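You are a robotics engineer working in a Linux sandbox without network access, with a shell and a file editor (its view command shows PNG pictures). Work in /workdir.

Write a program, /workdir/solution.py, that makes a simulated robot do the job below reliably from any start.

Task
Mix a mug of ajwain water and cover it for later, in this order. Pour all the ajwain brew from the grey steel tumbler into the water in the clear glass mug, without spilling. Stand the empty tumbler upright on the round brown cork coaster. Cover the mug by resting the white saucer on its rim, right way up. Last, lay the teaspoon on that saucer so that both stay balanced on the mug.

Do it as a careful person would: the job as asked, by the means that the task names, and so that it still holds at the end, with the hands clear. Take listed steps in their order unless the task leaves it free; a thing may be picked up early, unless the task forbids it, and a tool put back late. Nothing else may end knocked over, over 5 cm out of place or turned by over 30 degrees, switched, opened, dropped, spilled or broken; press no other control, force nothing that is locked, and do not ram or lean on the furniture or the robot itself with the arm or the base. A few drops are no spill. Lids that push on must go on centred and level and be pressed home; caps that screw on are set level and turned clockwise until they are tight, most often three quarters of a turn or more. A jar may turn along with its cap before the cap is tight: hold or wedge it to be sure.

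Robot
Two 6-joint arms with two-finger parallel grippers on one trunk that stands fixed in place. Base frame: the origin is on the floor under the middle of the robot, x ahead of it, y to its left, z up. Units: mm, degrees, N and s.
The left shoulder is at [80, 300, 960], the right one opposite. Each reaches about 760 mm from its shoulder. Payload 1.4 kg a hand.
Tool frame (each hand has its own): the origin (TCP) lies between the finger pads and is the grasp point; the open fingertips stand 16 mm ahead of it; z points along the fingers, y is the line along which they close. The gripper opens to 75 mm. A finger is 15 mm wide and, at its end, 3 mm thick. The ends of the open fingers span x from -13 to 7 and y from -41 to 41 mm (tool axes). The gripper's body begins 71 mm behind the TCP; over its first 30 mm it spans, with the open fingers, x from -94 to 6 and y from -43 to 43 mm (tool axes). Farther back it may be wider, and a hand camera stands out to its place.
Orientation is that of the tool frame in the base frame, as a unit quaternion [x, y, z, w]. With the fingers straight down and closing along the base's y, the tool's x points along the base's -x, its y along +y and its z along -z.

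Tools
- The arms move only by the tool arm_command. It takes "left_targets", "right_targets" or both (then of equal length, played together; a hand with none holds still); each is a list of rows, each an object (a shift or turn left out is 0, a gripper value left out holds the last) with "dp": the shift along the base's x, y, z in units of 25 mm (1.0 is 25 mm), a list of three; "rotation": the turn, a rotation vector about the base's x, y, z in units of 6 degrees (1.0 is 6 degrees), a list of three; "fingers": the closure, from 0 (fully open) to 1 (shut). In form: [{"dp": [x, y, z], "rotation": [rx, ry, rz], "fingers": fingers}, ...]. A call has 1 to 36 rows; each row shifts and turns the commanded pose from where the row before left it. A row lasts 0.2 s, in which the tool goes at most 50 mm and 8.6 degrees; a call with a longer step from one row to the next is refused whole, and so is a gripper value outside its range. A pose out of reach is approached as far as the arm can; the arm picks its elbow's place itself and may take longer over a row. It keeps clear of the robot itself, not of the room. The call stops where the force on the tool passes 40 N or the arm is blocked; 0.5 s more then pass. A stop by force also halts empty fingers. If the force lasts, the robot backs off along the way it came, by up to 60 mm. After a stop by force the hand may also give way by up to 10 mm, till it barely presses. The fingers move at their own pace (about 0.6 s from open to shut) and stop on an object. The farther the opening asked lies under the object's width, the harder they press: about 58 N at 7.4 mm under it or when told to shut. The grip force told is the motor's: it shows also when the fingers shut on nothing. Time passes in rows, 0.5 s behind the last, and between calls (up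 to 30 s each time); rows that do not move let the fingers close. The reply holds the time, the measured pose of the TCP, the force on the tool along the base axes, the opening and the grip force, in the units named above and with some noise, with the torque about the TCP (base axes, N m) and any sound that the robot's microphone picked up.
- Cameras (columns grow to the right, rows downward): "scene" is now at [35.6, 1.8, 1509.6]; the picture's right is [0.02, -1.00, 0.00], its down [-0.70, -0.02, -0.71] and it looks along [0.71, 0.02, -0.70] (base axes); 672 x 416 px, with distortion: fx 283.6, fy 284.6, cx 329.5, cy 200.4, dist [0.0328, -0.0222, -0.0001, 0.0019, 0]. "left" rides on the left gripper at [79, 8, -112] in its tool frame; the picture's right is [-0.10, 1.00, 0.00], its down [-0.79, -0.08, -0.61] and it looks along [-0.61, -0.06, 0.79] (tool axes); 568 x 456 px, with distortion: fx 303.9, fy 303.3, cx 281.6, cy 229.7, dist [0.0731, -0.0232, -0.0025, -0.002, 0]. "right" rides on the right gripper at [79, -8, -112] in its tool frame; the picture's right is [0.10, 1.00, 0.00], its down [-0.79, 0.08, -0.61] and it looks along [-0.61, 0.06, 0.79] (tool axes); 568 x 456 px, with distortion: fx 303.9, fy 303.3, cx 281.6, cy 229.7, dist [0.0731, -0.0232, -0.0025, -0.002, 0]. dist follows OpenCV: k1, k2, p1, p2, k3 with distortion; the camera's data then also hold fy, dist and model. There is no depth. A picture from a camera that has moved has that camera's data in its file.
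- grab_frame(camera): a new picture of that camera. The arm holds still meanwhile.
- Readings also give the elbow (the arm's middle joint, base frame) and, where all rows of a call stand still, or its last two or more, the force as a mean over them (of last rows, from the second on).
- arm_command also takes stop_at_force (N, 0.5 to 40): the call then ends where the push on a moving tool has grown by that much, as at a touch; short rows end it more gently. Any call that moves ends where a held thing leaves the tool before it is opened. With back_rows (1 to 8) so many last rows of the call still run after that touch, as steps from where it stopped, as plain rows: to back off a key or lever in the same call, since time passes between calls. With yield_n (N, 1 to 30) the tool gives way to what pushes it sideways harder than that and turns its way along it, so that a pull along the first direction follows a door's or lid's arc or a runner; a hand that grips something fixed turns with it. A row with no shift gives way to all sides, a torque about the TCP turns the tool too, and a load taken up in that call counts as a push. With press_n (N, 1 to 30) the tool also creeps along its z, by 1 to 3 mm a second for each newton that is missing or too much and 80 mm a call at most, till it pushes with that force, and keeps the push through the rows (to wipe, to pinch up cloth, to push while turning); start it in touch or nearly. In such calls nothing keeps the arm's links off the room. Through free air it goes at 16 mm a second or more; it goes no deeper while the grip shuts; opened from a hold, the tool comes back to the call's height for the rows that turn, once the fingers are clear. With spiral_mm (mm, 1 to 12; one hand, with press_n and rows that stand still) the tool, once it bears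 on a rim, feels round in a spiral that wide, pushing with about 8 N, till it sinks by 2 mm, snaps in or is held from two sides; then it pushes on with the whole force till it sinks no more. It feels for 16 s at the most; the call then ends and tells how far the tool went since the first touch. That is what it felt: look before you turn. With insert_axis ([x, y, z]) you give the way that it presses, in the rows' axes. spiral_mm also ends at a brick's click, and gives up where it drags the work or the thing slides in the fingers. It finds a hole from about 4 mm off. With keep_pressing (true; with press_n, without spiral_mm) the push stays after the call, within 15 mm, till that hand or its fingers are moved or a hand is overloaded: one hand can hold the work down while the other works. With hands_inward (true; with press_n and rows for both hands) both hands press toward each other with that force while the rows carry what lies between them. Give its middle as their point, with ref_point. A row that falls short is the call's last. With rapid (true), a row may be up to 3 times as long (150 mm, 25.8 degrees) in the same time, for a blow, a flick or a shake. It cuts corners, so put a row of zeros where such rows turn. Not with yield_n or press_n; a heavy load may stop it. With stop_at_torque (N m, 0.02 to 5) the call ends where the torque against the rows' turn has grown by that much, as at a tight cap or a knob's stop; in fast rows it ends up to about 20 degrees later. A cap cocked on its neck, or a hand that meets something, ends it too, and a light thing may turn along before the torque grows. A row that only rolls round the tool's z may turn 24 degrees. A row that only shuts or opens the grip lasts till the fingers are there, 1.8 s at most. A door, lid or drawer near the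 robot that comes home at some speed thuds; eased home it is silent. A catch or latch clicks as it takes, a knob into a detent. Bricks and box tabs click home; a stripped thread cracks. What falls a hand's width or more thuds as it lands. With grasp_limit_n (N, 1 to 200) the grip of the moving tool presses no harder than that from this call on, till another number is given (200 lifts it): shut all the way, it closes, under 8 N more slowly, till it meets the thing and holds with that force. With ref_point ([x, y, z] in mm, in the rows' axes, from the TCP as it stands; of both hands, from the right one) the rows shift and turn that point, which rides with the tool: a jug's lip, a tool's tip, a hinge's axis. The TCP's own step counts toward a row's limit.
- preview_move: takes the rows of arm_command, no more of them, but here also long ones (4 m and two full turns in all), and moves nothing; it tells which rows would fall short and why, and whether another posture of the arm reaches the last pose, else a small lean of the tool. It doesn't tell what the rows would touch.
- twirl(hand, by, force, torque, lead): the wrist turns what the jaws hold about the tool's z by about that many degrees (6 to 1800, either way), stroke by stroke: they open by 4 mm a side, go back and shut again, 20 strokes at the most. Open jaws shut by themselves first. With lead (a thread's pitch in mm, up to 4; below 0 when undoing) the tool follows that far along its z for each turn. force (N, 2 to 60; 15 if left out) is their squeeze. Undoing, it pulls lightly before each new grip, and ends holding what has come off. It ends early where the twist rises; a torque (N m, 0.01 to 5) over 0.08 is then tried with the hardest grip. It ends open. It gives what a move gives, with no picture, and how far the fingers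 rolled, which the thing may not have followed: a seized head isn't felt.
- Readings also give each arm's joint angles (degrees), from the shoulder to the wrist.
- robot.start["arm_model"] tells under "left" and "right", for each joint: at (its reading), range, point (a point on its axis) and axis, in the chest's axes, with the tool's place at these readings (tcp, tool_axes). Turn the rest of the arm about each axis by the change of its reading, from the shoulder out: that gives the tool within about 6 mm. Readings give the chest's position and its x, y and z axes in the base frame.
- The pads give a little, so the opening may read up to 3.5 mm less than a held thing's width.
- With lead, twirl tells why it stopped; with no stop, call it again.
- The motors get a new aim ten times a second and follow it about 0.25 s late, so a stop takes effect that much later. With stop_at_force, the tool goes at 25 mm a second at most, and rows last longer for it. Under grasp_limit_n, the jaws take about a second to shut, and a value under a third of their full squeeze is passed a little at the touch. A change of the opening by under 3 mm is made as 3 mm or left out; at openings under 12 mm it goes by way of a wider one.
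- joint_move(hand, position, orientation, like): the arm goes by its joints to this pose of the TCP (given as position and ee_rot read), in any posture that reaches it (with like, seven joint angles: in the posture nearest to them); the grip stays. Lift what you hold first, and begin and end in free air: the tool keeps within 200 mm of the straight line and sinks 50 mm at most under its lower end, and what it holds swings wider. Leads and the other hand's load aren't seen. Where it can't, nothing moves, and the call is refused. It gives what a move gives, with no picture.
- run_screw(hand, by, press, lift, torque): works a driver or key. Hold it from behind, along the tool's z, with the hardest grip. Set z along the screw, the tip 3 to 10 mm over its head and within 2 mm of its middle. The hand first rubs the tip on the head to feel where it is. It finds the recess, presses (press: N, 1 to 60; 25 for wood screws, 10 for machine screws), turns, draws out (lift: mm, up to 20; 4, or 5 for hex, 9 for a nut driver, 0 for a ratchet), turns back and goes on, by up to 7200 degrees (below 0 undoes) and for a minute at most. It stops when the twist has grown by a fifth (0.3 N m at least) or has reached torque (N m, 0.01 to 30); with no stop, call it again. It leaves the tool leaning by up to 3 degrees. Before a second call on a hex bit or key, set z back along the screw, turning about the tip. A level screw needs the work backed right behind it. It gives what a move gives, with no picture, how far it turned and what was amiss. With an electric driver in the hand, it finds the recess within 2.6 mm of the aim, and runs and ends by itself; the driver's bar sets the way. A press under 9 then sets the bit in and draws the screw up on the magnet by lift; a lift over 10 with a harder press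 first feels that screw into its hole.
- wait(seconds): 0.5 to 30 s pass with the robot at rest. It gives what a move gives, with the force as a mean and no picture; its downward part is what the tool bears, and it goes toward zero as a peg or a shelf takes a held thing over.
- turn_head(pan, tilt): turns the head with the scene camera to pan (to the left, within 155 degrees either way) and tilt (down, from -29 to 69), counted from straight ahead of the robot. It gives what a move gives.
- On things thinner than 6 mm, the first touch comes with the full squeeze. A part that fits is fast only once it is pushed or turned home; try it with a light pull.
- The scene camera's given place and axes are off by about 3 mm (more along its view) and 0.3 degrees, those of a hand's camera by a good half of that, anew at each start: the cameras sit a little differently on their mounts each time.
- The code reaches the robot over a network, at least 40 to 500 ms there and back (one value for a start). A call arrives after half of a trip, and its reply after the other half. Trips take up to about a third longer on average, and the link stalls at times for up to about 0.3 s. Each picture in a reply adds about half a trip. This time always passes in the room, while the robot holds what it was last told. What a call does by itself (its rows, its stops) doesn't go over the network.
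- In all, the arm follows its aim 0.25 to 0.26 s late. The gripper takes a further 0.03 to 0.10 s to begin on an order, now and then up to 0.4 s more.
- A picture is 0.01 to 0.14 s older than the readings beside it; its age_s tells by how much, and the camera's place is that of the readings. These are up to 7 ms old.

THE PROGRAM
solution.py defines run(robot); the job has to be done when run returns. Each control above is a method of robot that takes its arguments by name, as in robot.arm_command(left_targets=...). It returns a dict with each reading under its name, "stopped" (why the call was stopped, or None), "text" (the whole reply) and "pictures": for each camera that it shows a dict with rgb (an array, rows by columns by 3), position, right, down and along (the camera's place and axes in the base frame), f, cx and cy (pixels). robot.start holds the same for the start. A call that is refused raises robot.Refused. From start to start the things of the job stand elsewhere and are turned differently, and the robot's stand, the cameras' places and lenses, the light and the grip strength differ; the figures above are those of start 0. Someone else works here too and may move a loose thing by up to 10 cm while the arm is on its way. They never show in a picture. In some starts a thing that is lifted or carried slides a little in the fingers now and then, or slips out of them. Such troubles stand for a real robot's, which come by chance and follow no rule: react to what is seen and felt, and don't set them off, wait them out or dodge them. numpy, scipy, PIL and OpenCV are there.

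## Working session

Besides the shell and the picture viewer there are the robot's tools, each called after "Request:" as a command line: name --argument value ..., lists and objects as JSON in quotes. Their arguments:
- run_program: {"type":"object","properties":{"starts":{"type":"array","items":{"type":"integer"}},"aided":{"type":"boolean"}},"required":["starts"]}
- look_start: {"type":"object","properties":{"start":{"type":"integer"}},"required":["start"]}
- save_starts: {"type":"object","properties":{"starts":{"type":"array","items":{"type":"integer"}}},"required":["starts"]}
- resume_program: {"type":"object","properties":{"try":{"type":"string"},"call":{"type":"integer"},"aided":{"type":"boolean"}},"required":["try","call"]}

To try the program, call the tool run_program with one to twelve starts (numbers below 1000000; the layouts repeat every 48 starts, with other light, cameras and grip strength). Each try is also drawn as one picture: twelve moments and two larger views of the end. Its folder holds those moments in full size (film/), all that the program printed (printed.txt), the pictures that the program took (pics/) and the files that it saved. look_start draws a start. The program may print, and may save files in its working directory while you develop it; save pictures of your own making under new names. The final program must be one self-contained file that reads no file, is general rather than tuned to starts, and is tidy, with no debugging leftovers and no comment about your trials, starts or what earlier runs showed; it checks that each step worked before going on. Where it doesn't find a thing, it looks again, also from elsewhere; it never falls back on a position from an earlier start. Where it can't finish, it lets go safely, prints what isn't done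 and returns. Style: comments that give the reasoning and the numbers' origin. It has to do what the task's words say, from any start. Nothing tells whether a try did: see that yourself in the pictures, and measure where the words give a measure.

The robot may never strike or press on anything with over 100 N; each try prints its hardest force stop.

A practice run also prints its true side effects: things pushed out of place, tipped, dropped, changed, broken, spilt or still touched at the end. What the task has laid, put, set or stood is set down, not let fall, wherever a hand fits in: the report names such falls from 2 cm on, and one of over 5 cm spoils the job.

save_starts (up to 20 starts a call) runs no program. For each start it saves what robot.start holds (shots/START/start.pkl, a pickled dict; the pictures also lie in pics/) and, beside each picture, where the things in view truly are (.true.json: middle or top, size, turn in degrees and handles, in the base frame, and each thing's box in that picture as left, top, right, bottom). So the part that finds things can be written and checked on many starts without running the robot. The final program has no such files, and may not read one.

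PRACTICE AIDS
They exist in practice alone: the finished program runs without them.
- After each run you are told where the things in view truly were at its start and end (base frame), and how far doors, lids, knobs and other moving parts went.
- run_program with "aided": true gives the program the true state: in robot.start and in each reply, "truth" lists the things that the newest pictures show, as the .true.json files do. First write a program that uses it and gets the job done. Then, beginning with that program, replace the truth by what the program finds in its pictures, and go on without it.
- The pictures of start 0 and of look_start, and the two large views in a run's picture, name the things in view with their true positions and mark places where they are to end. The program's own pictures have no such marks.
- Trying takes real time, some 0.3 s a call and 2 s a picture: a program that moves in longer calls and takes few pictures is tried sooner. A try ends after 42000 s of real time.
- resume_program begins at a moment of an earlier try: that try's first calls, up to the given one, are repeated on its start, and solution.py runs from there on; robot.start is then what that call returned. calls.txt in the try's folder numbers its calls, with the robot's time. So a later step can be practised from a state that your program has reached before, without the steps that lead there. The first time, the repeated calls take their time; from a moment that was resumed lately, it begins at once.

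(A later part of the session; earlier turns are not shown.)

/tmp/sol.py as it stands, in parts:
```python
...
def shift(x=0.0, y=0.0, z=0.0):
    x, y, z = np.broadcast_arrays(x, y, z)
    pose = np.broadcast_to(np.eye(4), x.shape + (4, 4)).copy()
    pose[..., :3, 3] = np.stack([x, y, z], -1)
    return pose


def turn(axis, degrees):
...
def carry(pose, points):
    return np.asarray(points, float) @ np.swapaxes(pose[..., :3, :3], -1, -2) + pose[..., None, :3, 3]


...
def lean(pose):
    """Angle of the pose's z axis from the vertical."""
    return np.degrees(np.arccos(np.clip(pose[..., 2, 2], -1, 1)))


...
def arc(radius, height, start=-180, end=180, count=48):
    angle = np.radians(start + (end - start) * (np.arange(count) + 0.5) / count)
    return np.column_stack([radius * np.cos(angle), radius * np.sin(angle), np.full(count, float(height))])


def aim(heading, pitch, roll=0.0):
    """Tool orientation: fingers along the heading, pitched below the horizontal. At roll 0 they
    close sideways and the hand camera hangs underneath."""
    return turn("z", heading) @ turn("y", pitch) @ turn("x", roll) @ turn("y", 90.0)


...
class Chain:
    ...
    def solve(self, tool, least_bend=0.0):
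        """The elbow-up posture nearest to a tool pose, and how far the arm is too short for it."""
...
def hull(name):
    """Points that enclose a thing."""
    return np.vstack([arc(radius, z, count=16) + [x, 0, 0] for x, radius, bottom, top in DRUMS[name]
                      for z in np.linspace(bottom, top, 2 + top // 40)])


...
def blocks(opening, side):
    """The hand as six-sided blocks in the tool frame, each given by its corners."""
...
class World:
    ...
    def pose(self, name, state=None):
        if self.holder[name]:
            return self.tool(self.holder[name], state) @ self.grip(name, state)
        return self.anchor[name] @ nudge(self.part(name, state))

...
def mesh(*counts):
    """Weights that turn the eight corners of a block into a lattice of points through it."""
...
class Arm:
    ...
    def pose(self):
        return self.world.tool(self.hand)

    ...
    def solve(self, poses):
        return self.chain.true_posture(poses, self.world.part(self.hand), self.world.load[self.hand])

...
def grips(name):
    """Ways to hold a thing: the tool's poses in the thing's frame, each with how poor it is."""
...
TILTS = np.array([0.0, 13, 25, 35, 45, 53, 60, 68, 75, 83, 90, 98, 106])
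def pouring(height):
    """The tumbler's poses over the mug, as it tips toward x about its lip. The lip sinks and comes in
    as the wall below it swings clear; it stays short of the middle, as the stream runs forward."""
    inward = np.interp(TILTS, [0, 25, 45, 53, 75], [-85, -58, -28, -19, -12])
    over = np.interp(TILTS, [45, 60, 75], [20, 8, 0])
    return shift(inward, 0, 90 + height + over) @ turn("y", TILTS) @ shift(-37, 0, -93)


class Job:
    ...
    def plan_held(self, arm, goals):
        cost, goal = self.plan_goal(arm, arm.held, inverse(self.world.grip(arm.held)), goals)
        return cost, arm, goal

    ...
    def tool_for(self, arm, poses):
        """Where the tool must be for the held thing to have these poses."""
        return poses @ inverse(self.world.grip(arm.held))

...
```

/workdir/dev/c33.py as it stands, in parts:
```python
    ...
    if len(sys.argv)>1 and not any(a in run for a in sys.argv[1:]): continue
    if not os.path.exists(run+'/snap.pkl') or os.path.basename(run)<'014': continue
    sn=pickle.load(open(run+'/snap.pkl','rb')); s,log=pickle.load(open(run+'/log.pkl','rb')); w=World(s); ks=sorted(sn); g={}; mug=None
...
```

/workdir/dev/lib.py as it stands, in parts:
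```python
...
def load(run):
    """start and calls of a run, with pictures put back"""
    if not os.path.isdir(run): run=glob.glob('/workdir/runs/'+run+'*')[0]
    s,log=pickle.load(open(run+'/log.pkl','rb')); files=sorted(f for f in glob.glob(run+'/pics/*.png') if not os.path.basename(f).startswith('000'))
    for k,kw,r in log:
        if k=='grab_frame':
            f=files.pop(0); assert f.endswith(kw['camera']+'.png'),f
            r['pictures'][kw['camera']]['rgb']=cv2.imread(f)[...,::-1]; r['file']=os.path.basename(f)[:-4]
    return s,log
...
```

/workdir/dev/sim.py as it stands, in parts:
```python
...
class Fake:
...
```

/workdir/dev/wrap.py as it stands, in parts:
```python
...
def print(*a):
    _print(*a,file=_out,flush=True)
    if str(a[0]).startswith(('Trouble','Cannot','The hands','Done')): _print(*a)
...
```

```bash
cd /workdir/dev; cat > c34.py <<'E'
from lib import *
def gp(pts,r,top):
    out=np.hypot(pts[...,0],pts[...,1])-r; up=pts[...,2]-top
    return (np.hypot(np.maximum(out,0),np.maximum(up,0))+np.minimum(np.maximum(out,up),0)).min(-1)
G=[g for g,_ in grips('tumbler')][:2]+[shift(1,0,55)@aim(0,0)]
wall=np.vstack([arc(np.interp(z,[0,88,93],[26.5,33.6,38]),z,count=72) for z in range(0,94,3)])
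print(TILTS)
for gi,g in enumerate(G):
  for spin in (50,65,78):
    P=pouring(np.array(16.))@turn('z',spin)
    pts=carry(P@g,(mesh(8,4,8)@blocks(66,1)).reshape(-1,3))
    print(gi,spin,'rim',gp(pts,39,90).round().astype(int)[3:],'ring',gp(pts,70,78).round().astype(int)[3:])
print('wall',gp(carry(P,wall),39,90).round()[3:],'hull',gp(carry(P,hull('tumbler')),39,90).round()[3:],gp(carry(P,hull('tumbler')),70,78).round()[3:])
E
python c34.py; cat sim.py | head -60
```

```text
[  0.  13.  25.  35.  45.  53.  60.  68.  75.  83.  90.  98. 106.]
0 50 rim [36 29 23 21 21 20 23 26 28 27] ring [10 10 10 10 14 17 24 31 28 20]
0 65 rim [28 20 14 13 12 11 14 17 15 12] ring [ 6  7  5  7 11 14 21 23 14  6]
0 78 rim [22 16 10  8  7  6  9  6  2 -1] ring [ 5  5  4  5  9 13 20 13  5 -3]
1 50 rim [34 26 21 19 19 18 22 25 28 29] ring [13 14 13 14 17 20 26 32 33 24]
1 65 rim [27 20 14 13 12 11 14 17 17 16] ring [ 8 10 10 10 13 16 23 27 18  9]
1 78 rim [23 17 11  9  8  7 11  9  6  3] ring [ 6  8  8  8 11 14 22 15  5 -2]
2 50 rim [24 17 11  9  8  8 12 16 20 24] ring [10 15 13 12 13 15 21 26 31 35]
2 65 rim [22 15  9  7  6  6 10 14 18 22] ring [10 14 12 11 12 14 20 25 30 31]
2 78 rim [22 16 10  8  7  6 10 13 13 13] ring [10 14 12 10 12 13 19 23 18 14]
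wall [29. 23. 17. 15. 14. 14. 15. 15. 15. 15.] hull [24. 17. 11. 10.  9.  9. 13. 15. 15. 15.] [ 5. 10.  9.  9. 11. 13. 21. 27. 27. 27.]
"""offline: perfect arms, no pictures; exercises the planning on the saved layouts"""
import lib; from lib import *
import traceback
class Fake:
    class Refused(Exception): pass
    def __init__(s,start): s.start=start; s.cmd={h:read_pose(start,h) for h in SIDES}; s.w={h:75. for h in SIDES}; s.rows=0; s.calls=0; s.want=None; s.handle=None; s.near=(99,None)
    def rep(s):
        r={'stopped':None}
        for h in SIDES: r[h+'_position']=place(s.cmd[h]); r[h+'_ee_rot']=Rotation.from_matrix(s.cmd[h][:3,:3]).as_quat(); r[h+'_grip_width']=s.w[h]; r[h+'_joint angles']=0
        return r
    def arm_command(s,left_targets=None,right_targets=None,**k):
        h='left' if left_targets else 'right'; rows=left_targets or right_targets; assert len(rows)<=36,len(rows); s.calls+=1; s.rows+=len(rows)
        for row in rows:
            dp=25*np.array(row.get('dp',[0,0,0])); ro=6*np.array(row.get('rotation',[0,0,0])); assert length(dp)<50 and length(ro)<8.6,(dp,ro)
            p=place(s.cmd[h])+dp; s.cmd[h]=nudge(np.r_[0,0,0,ro])@s.cmd[h]; s.cmd[h][:3,3]=p
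            if s.handle is not None and length((place(s.cmd[h])-s.handle[0])[:2])<260:
                pts=carry(s.cmd[h],(mesh(6,4,6)@blocks(s.w[h],SIDES[h])).reshape(-1,3)); g=length(pts[:,None]-s.handle).min()-5
                if g<s.near[0]: s.near=(g,s.want)
            if 'fingers' in row: s.w[h]=75*(1-row['fingers']) or {'tumbler':64.5,'saucer':3,'teaspoon':6}[s.want]
        return s.rep()
    def wait(s,**k): return s.rep()
    def joint_move(s,**k): return s.rep()
    def turn_head(s,**k): return s.rep()
lib.ATTEMPTS=1
Arm.STICTION=Arm.STICTION*0; Arm.SOFTNESS=Arm.SOFTNESS*0
_sd=Job.set_down; _pick=Job.pick; _hover=Job.hover
def go(seed,move=None):
    d,T=shot(seed); f=Fake(d); out=[]
    if move: move(T)
    m=[t for t in json.load(open(f'/workdir/shots/{seed}/pics/000_scene.true.json'))['things'] if t['name']=='glass mug'][0]
    f.handle=carry(T['mug']@turn('z',m['yaw']),[[r,0,z] for r,z in ((45,75),(55,75),(62,68),(64,58),(64,48),(62,38),(55,30),(45,26))])
    def look(self,camera,sought=(),anywhere=False):
        for name in sought:
            if name not in self.world.anchor: self.world.stand(name,T[name])
        return {n:True for n in DRUMS}
    Job.look=look; Job.check_grip=lambda *a:None; Job.picture=lambda *a:None; World.water_colour=lambda *a:np.full(2,np.nan); World.dark_share=lambda *a:1
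    def pick(self,arm,name,grip):
        f.want=name; g=np.argmin([abs(g-grip).sum() for g,_ in grips(name)]); out.append('%s:%s%d'%(name[:3],arm.hand[0].upper(),g)); return _pick(self,arm,name,grip)
    Job.pick=pick
    lib.print=lambda *a: out.append('%.0f%s'%(a[2],'r' if a[4] else '')) if a[0]=='fetch' else a[0]=='tint' or out.append(' '.join(map(str,a)))
    def sd(self,arm,pose):
        n=arm.held; b={'tumbler':'coaster','saucer':'mug','teaspoon':'saucer'}[n]; q,sl=arm.solve(self.tool_for(arm,pose)); off=length((place(pose)-place(self.world.pose(b)))[:2])
        if n!='saucer': out.append('[off %.0f lean %.0f sl %.0f gap %.0f]'%(off,lean(pose),sl,arm.gaps(q[None],opening=JAWS[n],skip=[b,'mug'][:1+(n=='teaspoon')])[0,2:].min()))
        return _sd(self,arm,pose)
    Job.set_down=sd; World.dark_share=lambda w,p:float(place(w.pose('teaspoon'))[2]>950)
    t=time.time()
    try: run(f)
    except Exception as e: out.append('FAIL '+repr(e)+' @'+'>'.join(fr.name for fr in traceback.extract_tb(e.__traceback__)[2:]))
    print(seed,'%.0fs'%(time.time()-t),f.rows//5,' '.join(out),'HANDLE %.0f %s'%f.near if f.near[0]<15 else '',flush=True)
if __name__=='__main__':
    for s in eval(sys.argv[1]): go(s)
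```

```bash
cd /workdir/dev; cat > c35.py <<'E'
from lib import *
import sim
for run in sys.argv[1:]:
    run=glob.glob('/workdir/runs/'+run)[0]
    sn=pickle.load(open(run+'/snap.pkl','rb')); s,log=pickle.load(open(run+'/log.pkl','rb')); job=Job(sim.Fake(s)); w=job.world; ks=sorted(sn)
    tl=[]
    for n in ks:
        w.__dict__.update(copy.deepcopy(sn[n][1]))
        if w.holder.get('tumbler') and lean(w.pose('tumbler'))>38: tl.append(n)
    n0=ks[ks.index(tl[0])-1]; w.__dict__.update(copy.deepcopy(sn[n0][1])); arm=job.arms[w.holder['tumbler']]
    c,_,goal=job.plan_held(arm,job.over_mug); o=''
    lipz=lambda P: carry(P,arc(37,93,count=90))[:,2].min()-1000
    for n,i in zip(tl,(5,7,10,13)):
        w.__dict__.update(copy.deepcopy(sn[n][1])); P=w.pose('tumbler'); q=arm.solve(job.tool_for(arm,goal[i]))[0]
        o+=' | %.0f->%.0f %s'%(lipz(goal[i]),lipz(P),(arm.posture-q).round(1)[1:5])
    print(os.path.basename(run),'%.0f'%c,o)
E
python c35.py 021_start2 022_start10 022_start9 023_start112 023_start111 021_start3 023_start119 022_start32
```

```text
021_start2 2  | 46->49 [ 0.2 -1.1  0.9 -0.1] | 34->40 [-0.2 -0.3 -0.6  0.1] | 26->32 [ 0.1 -0.8 -0.5 -0.1] | 26->23 [ 0.2  0.4 -0.5  0.1]
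022_start10 12  | 60->62 [ 0.1 -0.6  0.5  0.1] | 48->42 [-0.   1.  -0.3  0. ] | 40->34 [-0.   1.  -0.5 -0.1] | 40->36 [ 0.2  0.3 -0.3 -0.4]
022_start9 13  | 60->62 [-0.3  0.2 -0.1  0.5] | 48->40 [ 0.2  1.  -0.6 -0.2] | 40->30 [ 0.1  1.4 -0.5 -0.2] | 40->34 [ 0.1  0.7 -0.1 -0.1]
023_start112 10  | 46->46 [-0.5  0.7 -0.4  0.2] | 34->36 [-0.4  0.4 -0.2  0.2] | 26->30 [ 0.4 -0.6 -1.6 -0.4] | 26->19 [ 0.2  1.  -1.   0.2]
023_start111 4  | 46->48 [-0.1 -0.3  0.5  0.2] | 34->34 [-0.2  0.5 -0.3 -0. ] | 26->26 [-0.  -0.1  0.5  0. ] | 26->20 [-0.1  1.6 -1.6  0. ]
021_start3 14  | 59->62 [ 0.  -0.6  0.6 -0.3] | 47->37 [ 0.4  0.9 -0.6  0.1] | 39->36 [ 0.2  0.4 -0.3 -0.1] | 39->38 [-0.   0.7 -1.1 -0.3]
023_start119 26  | 46->50 [ 0.3 -1.3  0.9  0.1] | 34->30 [ 0.5 -0.2  0.1  0.1] | 26->28 [-0.3  0.3 -0.3  0.2] | 26->26 [-0.1  0.2 -0.1 -0.1]
022_start32 36  | 46->45 [ 0.3 -0.4  0.  -0.1] | 34->31 [-0.2  0.9 -0.7  0.2] | 26->22 [ 0.4 -0.1 -0.1 -0.8] | 26->26 [ 0.2 -0.3 -0.2 -0.2]
```

```bash
cd /workdir; ls; ls src dev; wc -l src/*.py; cat src/p1.py
```

```text
dev
pics
runs
shots
solution.py
src
src_v1
src_v2
src_v3
src_v4
src_v5
src_v6
start0
dev:
a2.py
a3.py
a4.py
a5.py
a6.py
a7.py
a8.py
b1.py
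b2.py
b3.py
b4.py
b5.py
b6.py
b7.py
b8.py
base.py
c1.py
c10.py
c11.py
c12.py
c13.py
c14.py
c15.py
c16.py
c17.py
c18.py
c19.py
c2.py
c20.py
c21.py
c22.py
c23.py
c24.py
c25.py
c26.py
c27.py
c28.py
c29.py
c3.py
c30.py
c31.py
c32.py
c33.py
c34.py
c35.py
c4.py
c5.py
c6.py
c7.py
c8.py
c9.py
cam.py
crops.py
crops2.py
d1.py
d10.py
d11.py
d2.py
d3.py
d4.py
d5.py
d6.py
d7.py
d8.py
d9.py
det.py
e1.py
e2.py
e3.py
e4.py
e5.py
e6.py
ed.py
exp.py
exp_grip.py
lib.py
m1.png
mk.sh
mont.py
obs.pkl
pic.py
replay.py
sim.py
simall.sh
t.png
t1.png
t1.py
tile.py
wrap.py
wrap2.py
x1.py
z.png

src:
p1.py
p2.py
p3.py
p4.py
  233 src/p1.py
  437 src/p2.py
  225 src/p3.py
  550 src/p4.py
 1445 total
import contextlib
import copy
import itertools

import cv2
import numpy as np
from scipy.spatial import KDTree
from scipy.spatial.transform import Rotation

# Units: mm, degrees, N. Poses are 4x4 matrices; most helpers take whole stacks of them.
COUNTER = 910.0                        # height of the worktop
SIDES = {"left": 1, "right": -1}       # sign of each shoulder's y
OPEN = 75.0                            # the gripper's full opening


class Trouble(Exception):
    """A step cannot be carried out, or did not work."""


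# ---------------------------------------------------------------- geometry

def shift(x=0.0, y=0.0, z=0.0):
    x, y, z = np.broadcast_arrays(x, y, z)
    pose = np.broadcast_to(np.eye(4), x.shape + (4, 4)).copy()
    pose[..., :3, 3] = np.stack([x, y, z], -1)
    return pose


def turn(axis, degrees):
    i, j = {"x": (1, 2), "y": (2, 0), "z": (0, 1)}[axis]
    angle = np.radians(degrees)
    pose = shift(0 * angle)
    pose[..., i, i] = pose[..., j, j] = np.cos(angle)
    pose[..., j, i], pose[..., i, j] = np.sin(angle), -np.sin(angle)
    return pose


def nudge(step):
    """The pose that is a shift (first three numbers) and a rotation vector (last three)."""
    step = np.asarray(step, float)
    pose = shift(step[..., 0], step[..., 1], step[..., 2])
    pose[..., :3, :3] = Rotation.from_rotvec(step[..., 3:6], degrees=True).as_matrix()
    return pose


def step_of(pose):
    """The inverse of nudge."""
    return np.concatenate([place(pose), Rotation.from_matrix(pose[..., :3, :3]).as_rotvec(degrees=True)], -1)


def inverse(pose):
    return np.linalg.inv(pose)


def carry(pose, points):
    return np.asarray(points, float) @ np.swapaxes(pose[..., :3, :3], -1, -2) + pose[..., None, :3, 3]


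def place(pose):
    return pose[..., :3, 3]


def lean(pose):
    """Angle of the pose's z axis from the vertical."""
    return np.degrees(np.arccos(np.clip(pose[..., 2, 2], -1, 1)))


def bearing(vector):
    return np.degrees(np.arctan2(vector[..., 1], vector[..., 0]))


def wrap(degrees):
    return (degrees + 180) % 360 - 180


def length(vector):
    return np.linalg.norm(vector, axis=-1)


def grid(*axes):
    """Every combination of the given values, as one flat array for each axis."""
    return [a.ravel().astype(float) for a in np.meshgrid(*axes, indexing="ij")]


def arc(radius, height, start=-180, end=180, count=48):
    angle = np.radians(start + (end - start) * (np.arange(count) + 0.5) / count)
    return np.column_stack([radius * np.cos(angle), radius * np.sin(angle), np.full(count, float(height))])


def aim(heading, pitch, roll=0.0):
    """Tool orientation: fingers along the heading, pitched below the horizontal. At roll 0 they
    close sideways and the hand camera hangs underneath."""
    return turn("z", heading) @ turn("y", pitch) @ turn("x", roll) @ turn("y", 90.0)


def read_pose(reply, hand):
    pose = shift(*reply[hand + "_position"])
    pose[:3, :3] = Rotation.from_quat(reply[hand + "_ee_rot"]).as_matrix()
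    return pose


class Picture:
    """One frame with its lens. The pose is the one given with it, errors included."""

    def __init__(self, camera, data):
        self.camera = camera
        self.rgb = cv2.GaussianBlur(np.asarray(data["rgb"], np.float32), (0, 0), 0.7)
        self.pose = shift(*data["position"])
        axes = np.column_stack([data["right"], data["down"], data["along"]])
        self.pose[:3, :3] = Rotation.from_matrix(axes).as_matrix()
        self.focal = np.array([data["f"], data["fy"]], float)
        self.centre = np.array([data["cx"], data["cy"]], float)
        self.dist = np.array(data["dist"], float)
        self.size = np.array(self.rgb.shape[1::-1])
        self.log = log = np.log(self.rgb + 10)       # logarithms: the same contrast in any light
        edginess = cv2.GaussianBlur(np.hypot(*np.gradient(log, axis=(0, 1))).max(2), (0, 0), 0.8)
        self.channels = np.dstack([log.mean(2), log[..., 0] - log[..., 2], edginess])

    def contrast(self, kind, inner, outer):
        """The step across a thing's edge between pairs of pixels; a clear one is about 1 or more."""
        if kind.endswith("side"):                    # may be lighter or darker than what is behind it
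            return 1.5 * length(sample(self.log, inner) - sample(self.log, outer))
        if kind in ("saucer", "coaster"):            # white, and orange
            return (sample(self.rgb, inner) - sample(self.rgb, outer)) @ (
                [0.0033] * 3 if kind == "saucer" else [0.02, 0, -0.02])
        return (sample(self.log, inner) - sample(self.log, outer)).mean(-1) * (2 if kind == "tumbler" else 3)

    def pixels(self, points):
        """Where points, given in the camera's own frame, show. Those behind it land far outside."""
        depth = np.maximum(points[..., 2], 1.0)
        x, y = points[..., 0] / depth, points[..., 1] / depth
        k1, k2, p1, p2, k3 = self.dist
        r2 = np.minimum(x * x + y * y, 2.5)          # the lens polynomial only holds in the picture
        gain = 1 + r2 * (k1 + r2 * (k2 + r2 * k3))
        bent = [x * gain + 2 * p1 * x * y + p2 * (r2 + 2 * x * x), y * gain + 2 * p2 * x * y + p1 * (r2 + 2 * y * y)]
        return np.stack(bent, -1) * self.focal + self.centre

    def inside(self, pixels, border=3):
        return ((pixels > border) & (pixels < self.size - 1 - border)).all(-1)


def sample(image, pixels):
    """The image's values at any array of pixel places, interpolated."""
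    flat = pixels.reshape(-1, 2).astype(np.float32)
    rows = np.pad(flat, ((0, 1024 - len(flat) % 1024), (0, 0))).reshape(-1, 1024, 2)   # remap wants a 2-D map
    values = cv2.remap(image, rows, None, cv2.INTER_LINEAR, borderMode=cv2.BORDER_REPLICATE)
    return values.reshape((-1,) + image.shape[2:])[:len(flat)].reshape(pixels.shape[:-1] + image.shape[2:])


# ---------------------------------------------------------------- kinematics

class Chain:
    """One arm in closed form. A posture is six angles: the heading of the arm's plane, the pitch of
    the upper arm, the bends of the elbow and of the wrist in that plane, the wrist's yaw and roll."""

    def __init__(self, model, chest):
        real = [0, 1, 3, 4, 5, 6]                    # the list of seven holds one dummy joint
        points = np.array(model["point"])[real] + chest
        axes = np.array(model["axis"])[real]
        tool = shift(*(np.array(model["tcp"]) + chest))
        tool[:3, :3] = Rotation.from_matrix(np.array(model["tool_axes"]).T).as_matrix()
        wrist = points[5] + axes[5] * ((points[4] - points[5]) @ axes[5])    # where the last two axes cross
        self.base = np.r_[points[0, :2], points[1, 2]]
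        self.links = [length(a - b) for a, b in itertools.pairwise([self.base, *points[1:4], wrist])]
        self.flange = shift(*-carry(inverse(tool), [wrist])[0])
        posture = self.solve(tool)[0]
        frames = self.frames(posture)
        sense = np.sign([axis @ frame[:3, k] for axis, frame, k in zip(axes, frames, (2, 1, 1, 1, 2, 0))])
        ends = posture[:, None] + sense[:, None] * (np.array(model["range"])[real] - np.array(model["at"])[real, None])
        self.low, self.high = ends.min(1), ends.max(1)
        self.low[2] = 16.0     # a straighter elbow is all but singular, and would add only 5 mm of reach

    def frames(self, posture):
        """The frames after each of the six joints, and the tool's."""
        angle = np.moveaxis(posture, -1, 0)
        frames = [shift(*self.base) @ turn("z", angle[0])]
        for link, axis, value in zip(self.links + [0.0], "yyyzx", angle[1:]):
            frames.append(frames[-1] @ shift(link) @ turn(axis, value))
        return frames + [frames[-1] @ turn("y", 90.0) @ self.flange]

    def solve(self, tool, least_bend=0.0):
        """The elbow-up posture nearest to a tool pose, and how far the arm is too short for it."""
        wrist = tool @ inverse(self.flange)
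        offset = place(wrist) - self.base
        heading = bearing(offset)
        m = turn("z", -heading) @ wrist @ turn("y", -90.0)
        pitch = np.arctan2(-m[..., 2, 0], m[..., 0, 0])
        yaw = np.arcsin(np.clip(m[..., 1, 0], -1, 1))
        roll = np.arctan2(-m[..., 1, 2], m[..., 1, 1])
        shoulder, upper, fore, last = self.links
        out = length(offset[..., :2]) - shoulder - last * np.cos(pitch)
        up = offset[..., 2] + last * np.sin(pitch)
        span = np.hypot(out, up)
        straightest = np.cos(np.radians(least_bend))
        elbow = np.arccos(np.clip((span ** 2 - upper ** 2 - fore ** 2) / (2 * upper * fore), -1, straightest))
        short = np.maximum(span - np.sqrt(upper ** 2 + fore ** 2 + 2 * upper * fore * straightest), 0)
        lift = -np.arctan2(up, out) - np.arctan2(fore * np.sin(elbow), upper + fore * np.cos(elbow))
        angles = np.degrees(np.stack([lift, elbow, pitch - lift - elbow, yaw, roll], -1))
        return np.concatenate([heading[..., None], wrap(angles)], -1), short

    def slack(self, posture):
        """Degrees left to the nearest joint limit."""
        return np.minimum(posture - self.low, self.high - posture).min(-1)

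    def bend(self, posture, error, load):
        """What the joints truly stand beyond their readings: a zero error each (error[:6]), and sag
        under the weight's torque (error[6:10], degrees per N m, for the joints that carry it)."""
        frames = self.frames(posture)
        joints = [place(f) for f in frames]
        hand = place(frames[6] @ shift(-44, 0, -100))
        # Rough weights of upper arm, forearm, wrist and hand; the sag rates were fitted with these.
        weights = [((joints[1] + joints[2]) / 2, 14), ((joints[2] + joints[3]) / 2, 10), (joints[4], 8),
                   (hand, 7), (joints[6], load)]
        bend = error[..., :6] + 0 * posture
        for joint, axis in ((1, 1), (2, 1), (3, 1), (4, 2)):
            lever = sum(newtons * (point - joints[joint]) for point, newtons in weights[joint - 1:]) / 1000
            about = frames[joint][..., :3, axis]
            torque = lever[..., 0] * about[..., 1] - lever[..., 1] * about[..., 0]
            bend[..., joint] += error[..., 5 + joint] * torque
        return bend

    def footing(self, error):
        """How the arm's mount is shifted (error[10:13]) and tipped (error[13:15])."""
        return shift(*self.base) @ nudge(error[..., 10:16] * [1, 1, 1, 1, 1, 0]) @ shift(*-self.base)

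    def true_pose(self, posture, error, load):
        return self.footing(error) @ self.frames(posture + self.bend(posture, error, load))[-1]

    def true_posture(self, tool, error, load):
        """The readings at which the tool truly has this pose, and their slack (below 0: no such)."""
        posture, short = self.solve(inverse(self.footing(error)) @ tool, self.low[2])
        posture = posture - self.bend(posture, error, load)
        return posture, np.where(short > 0, -short, self.slack(posture))
```

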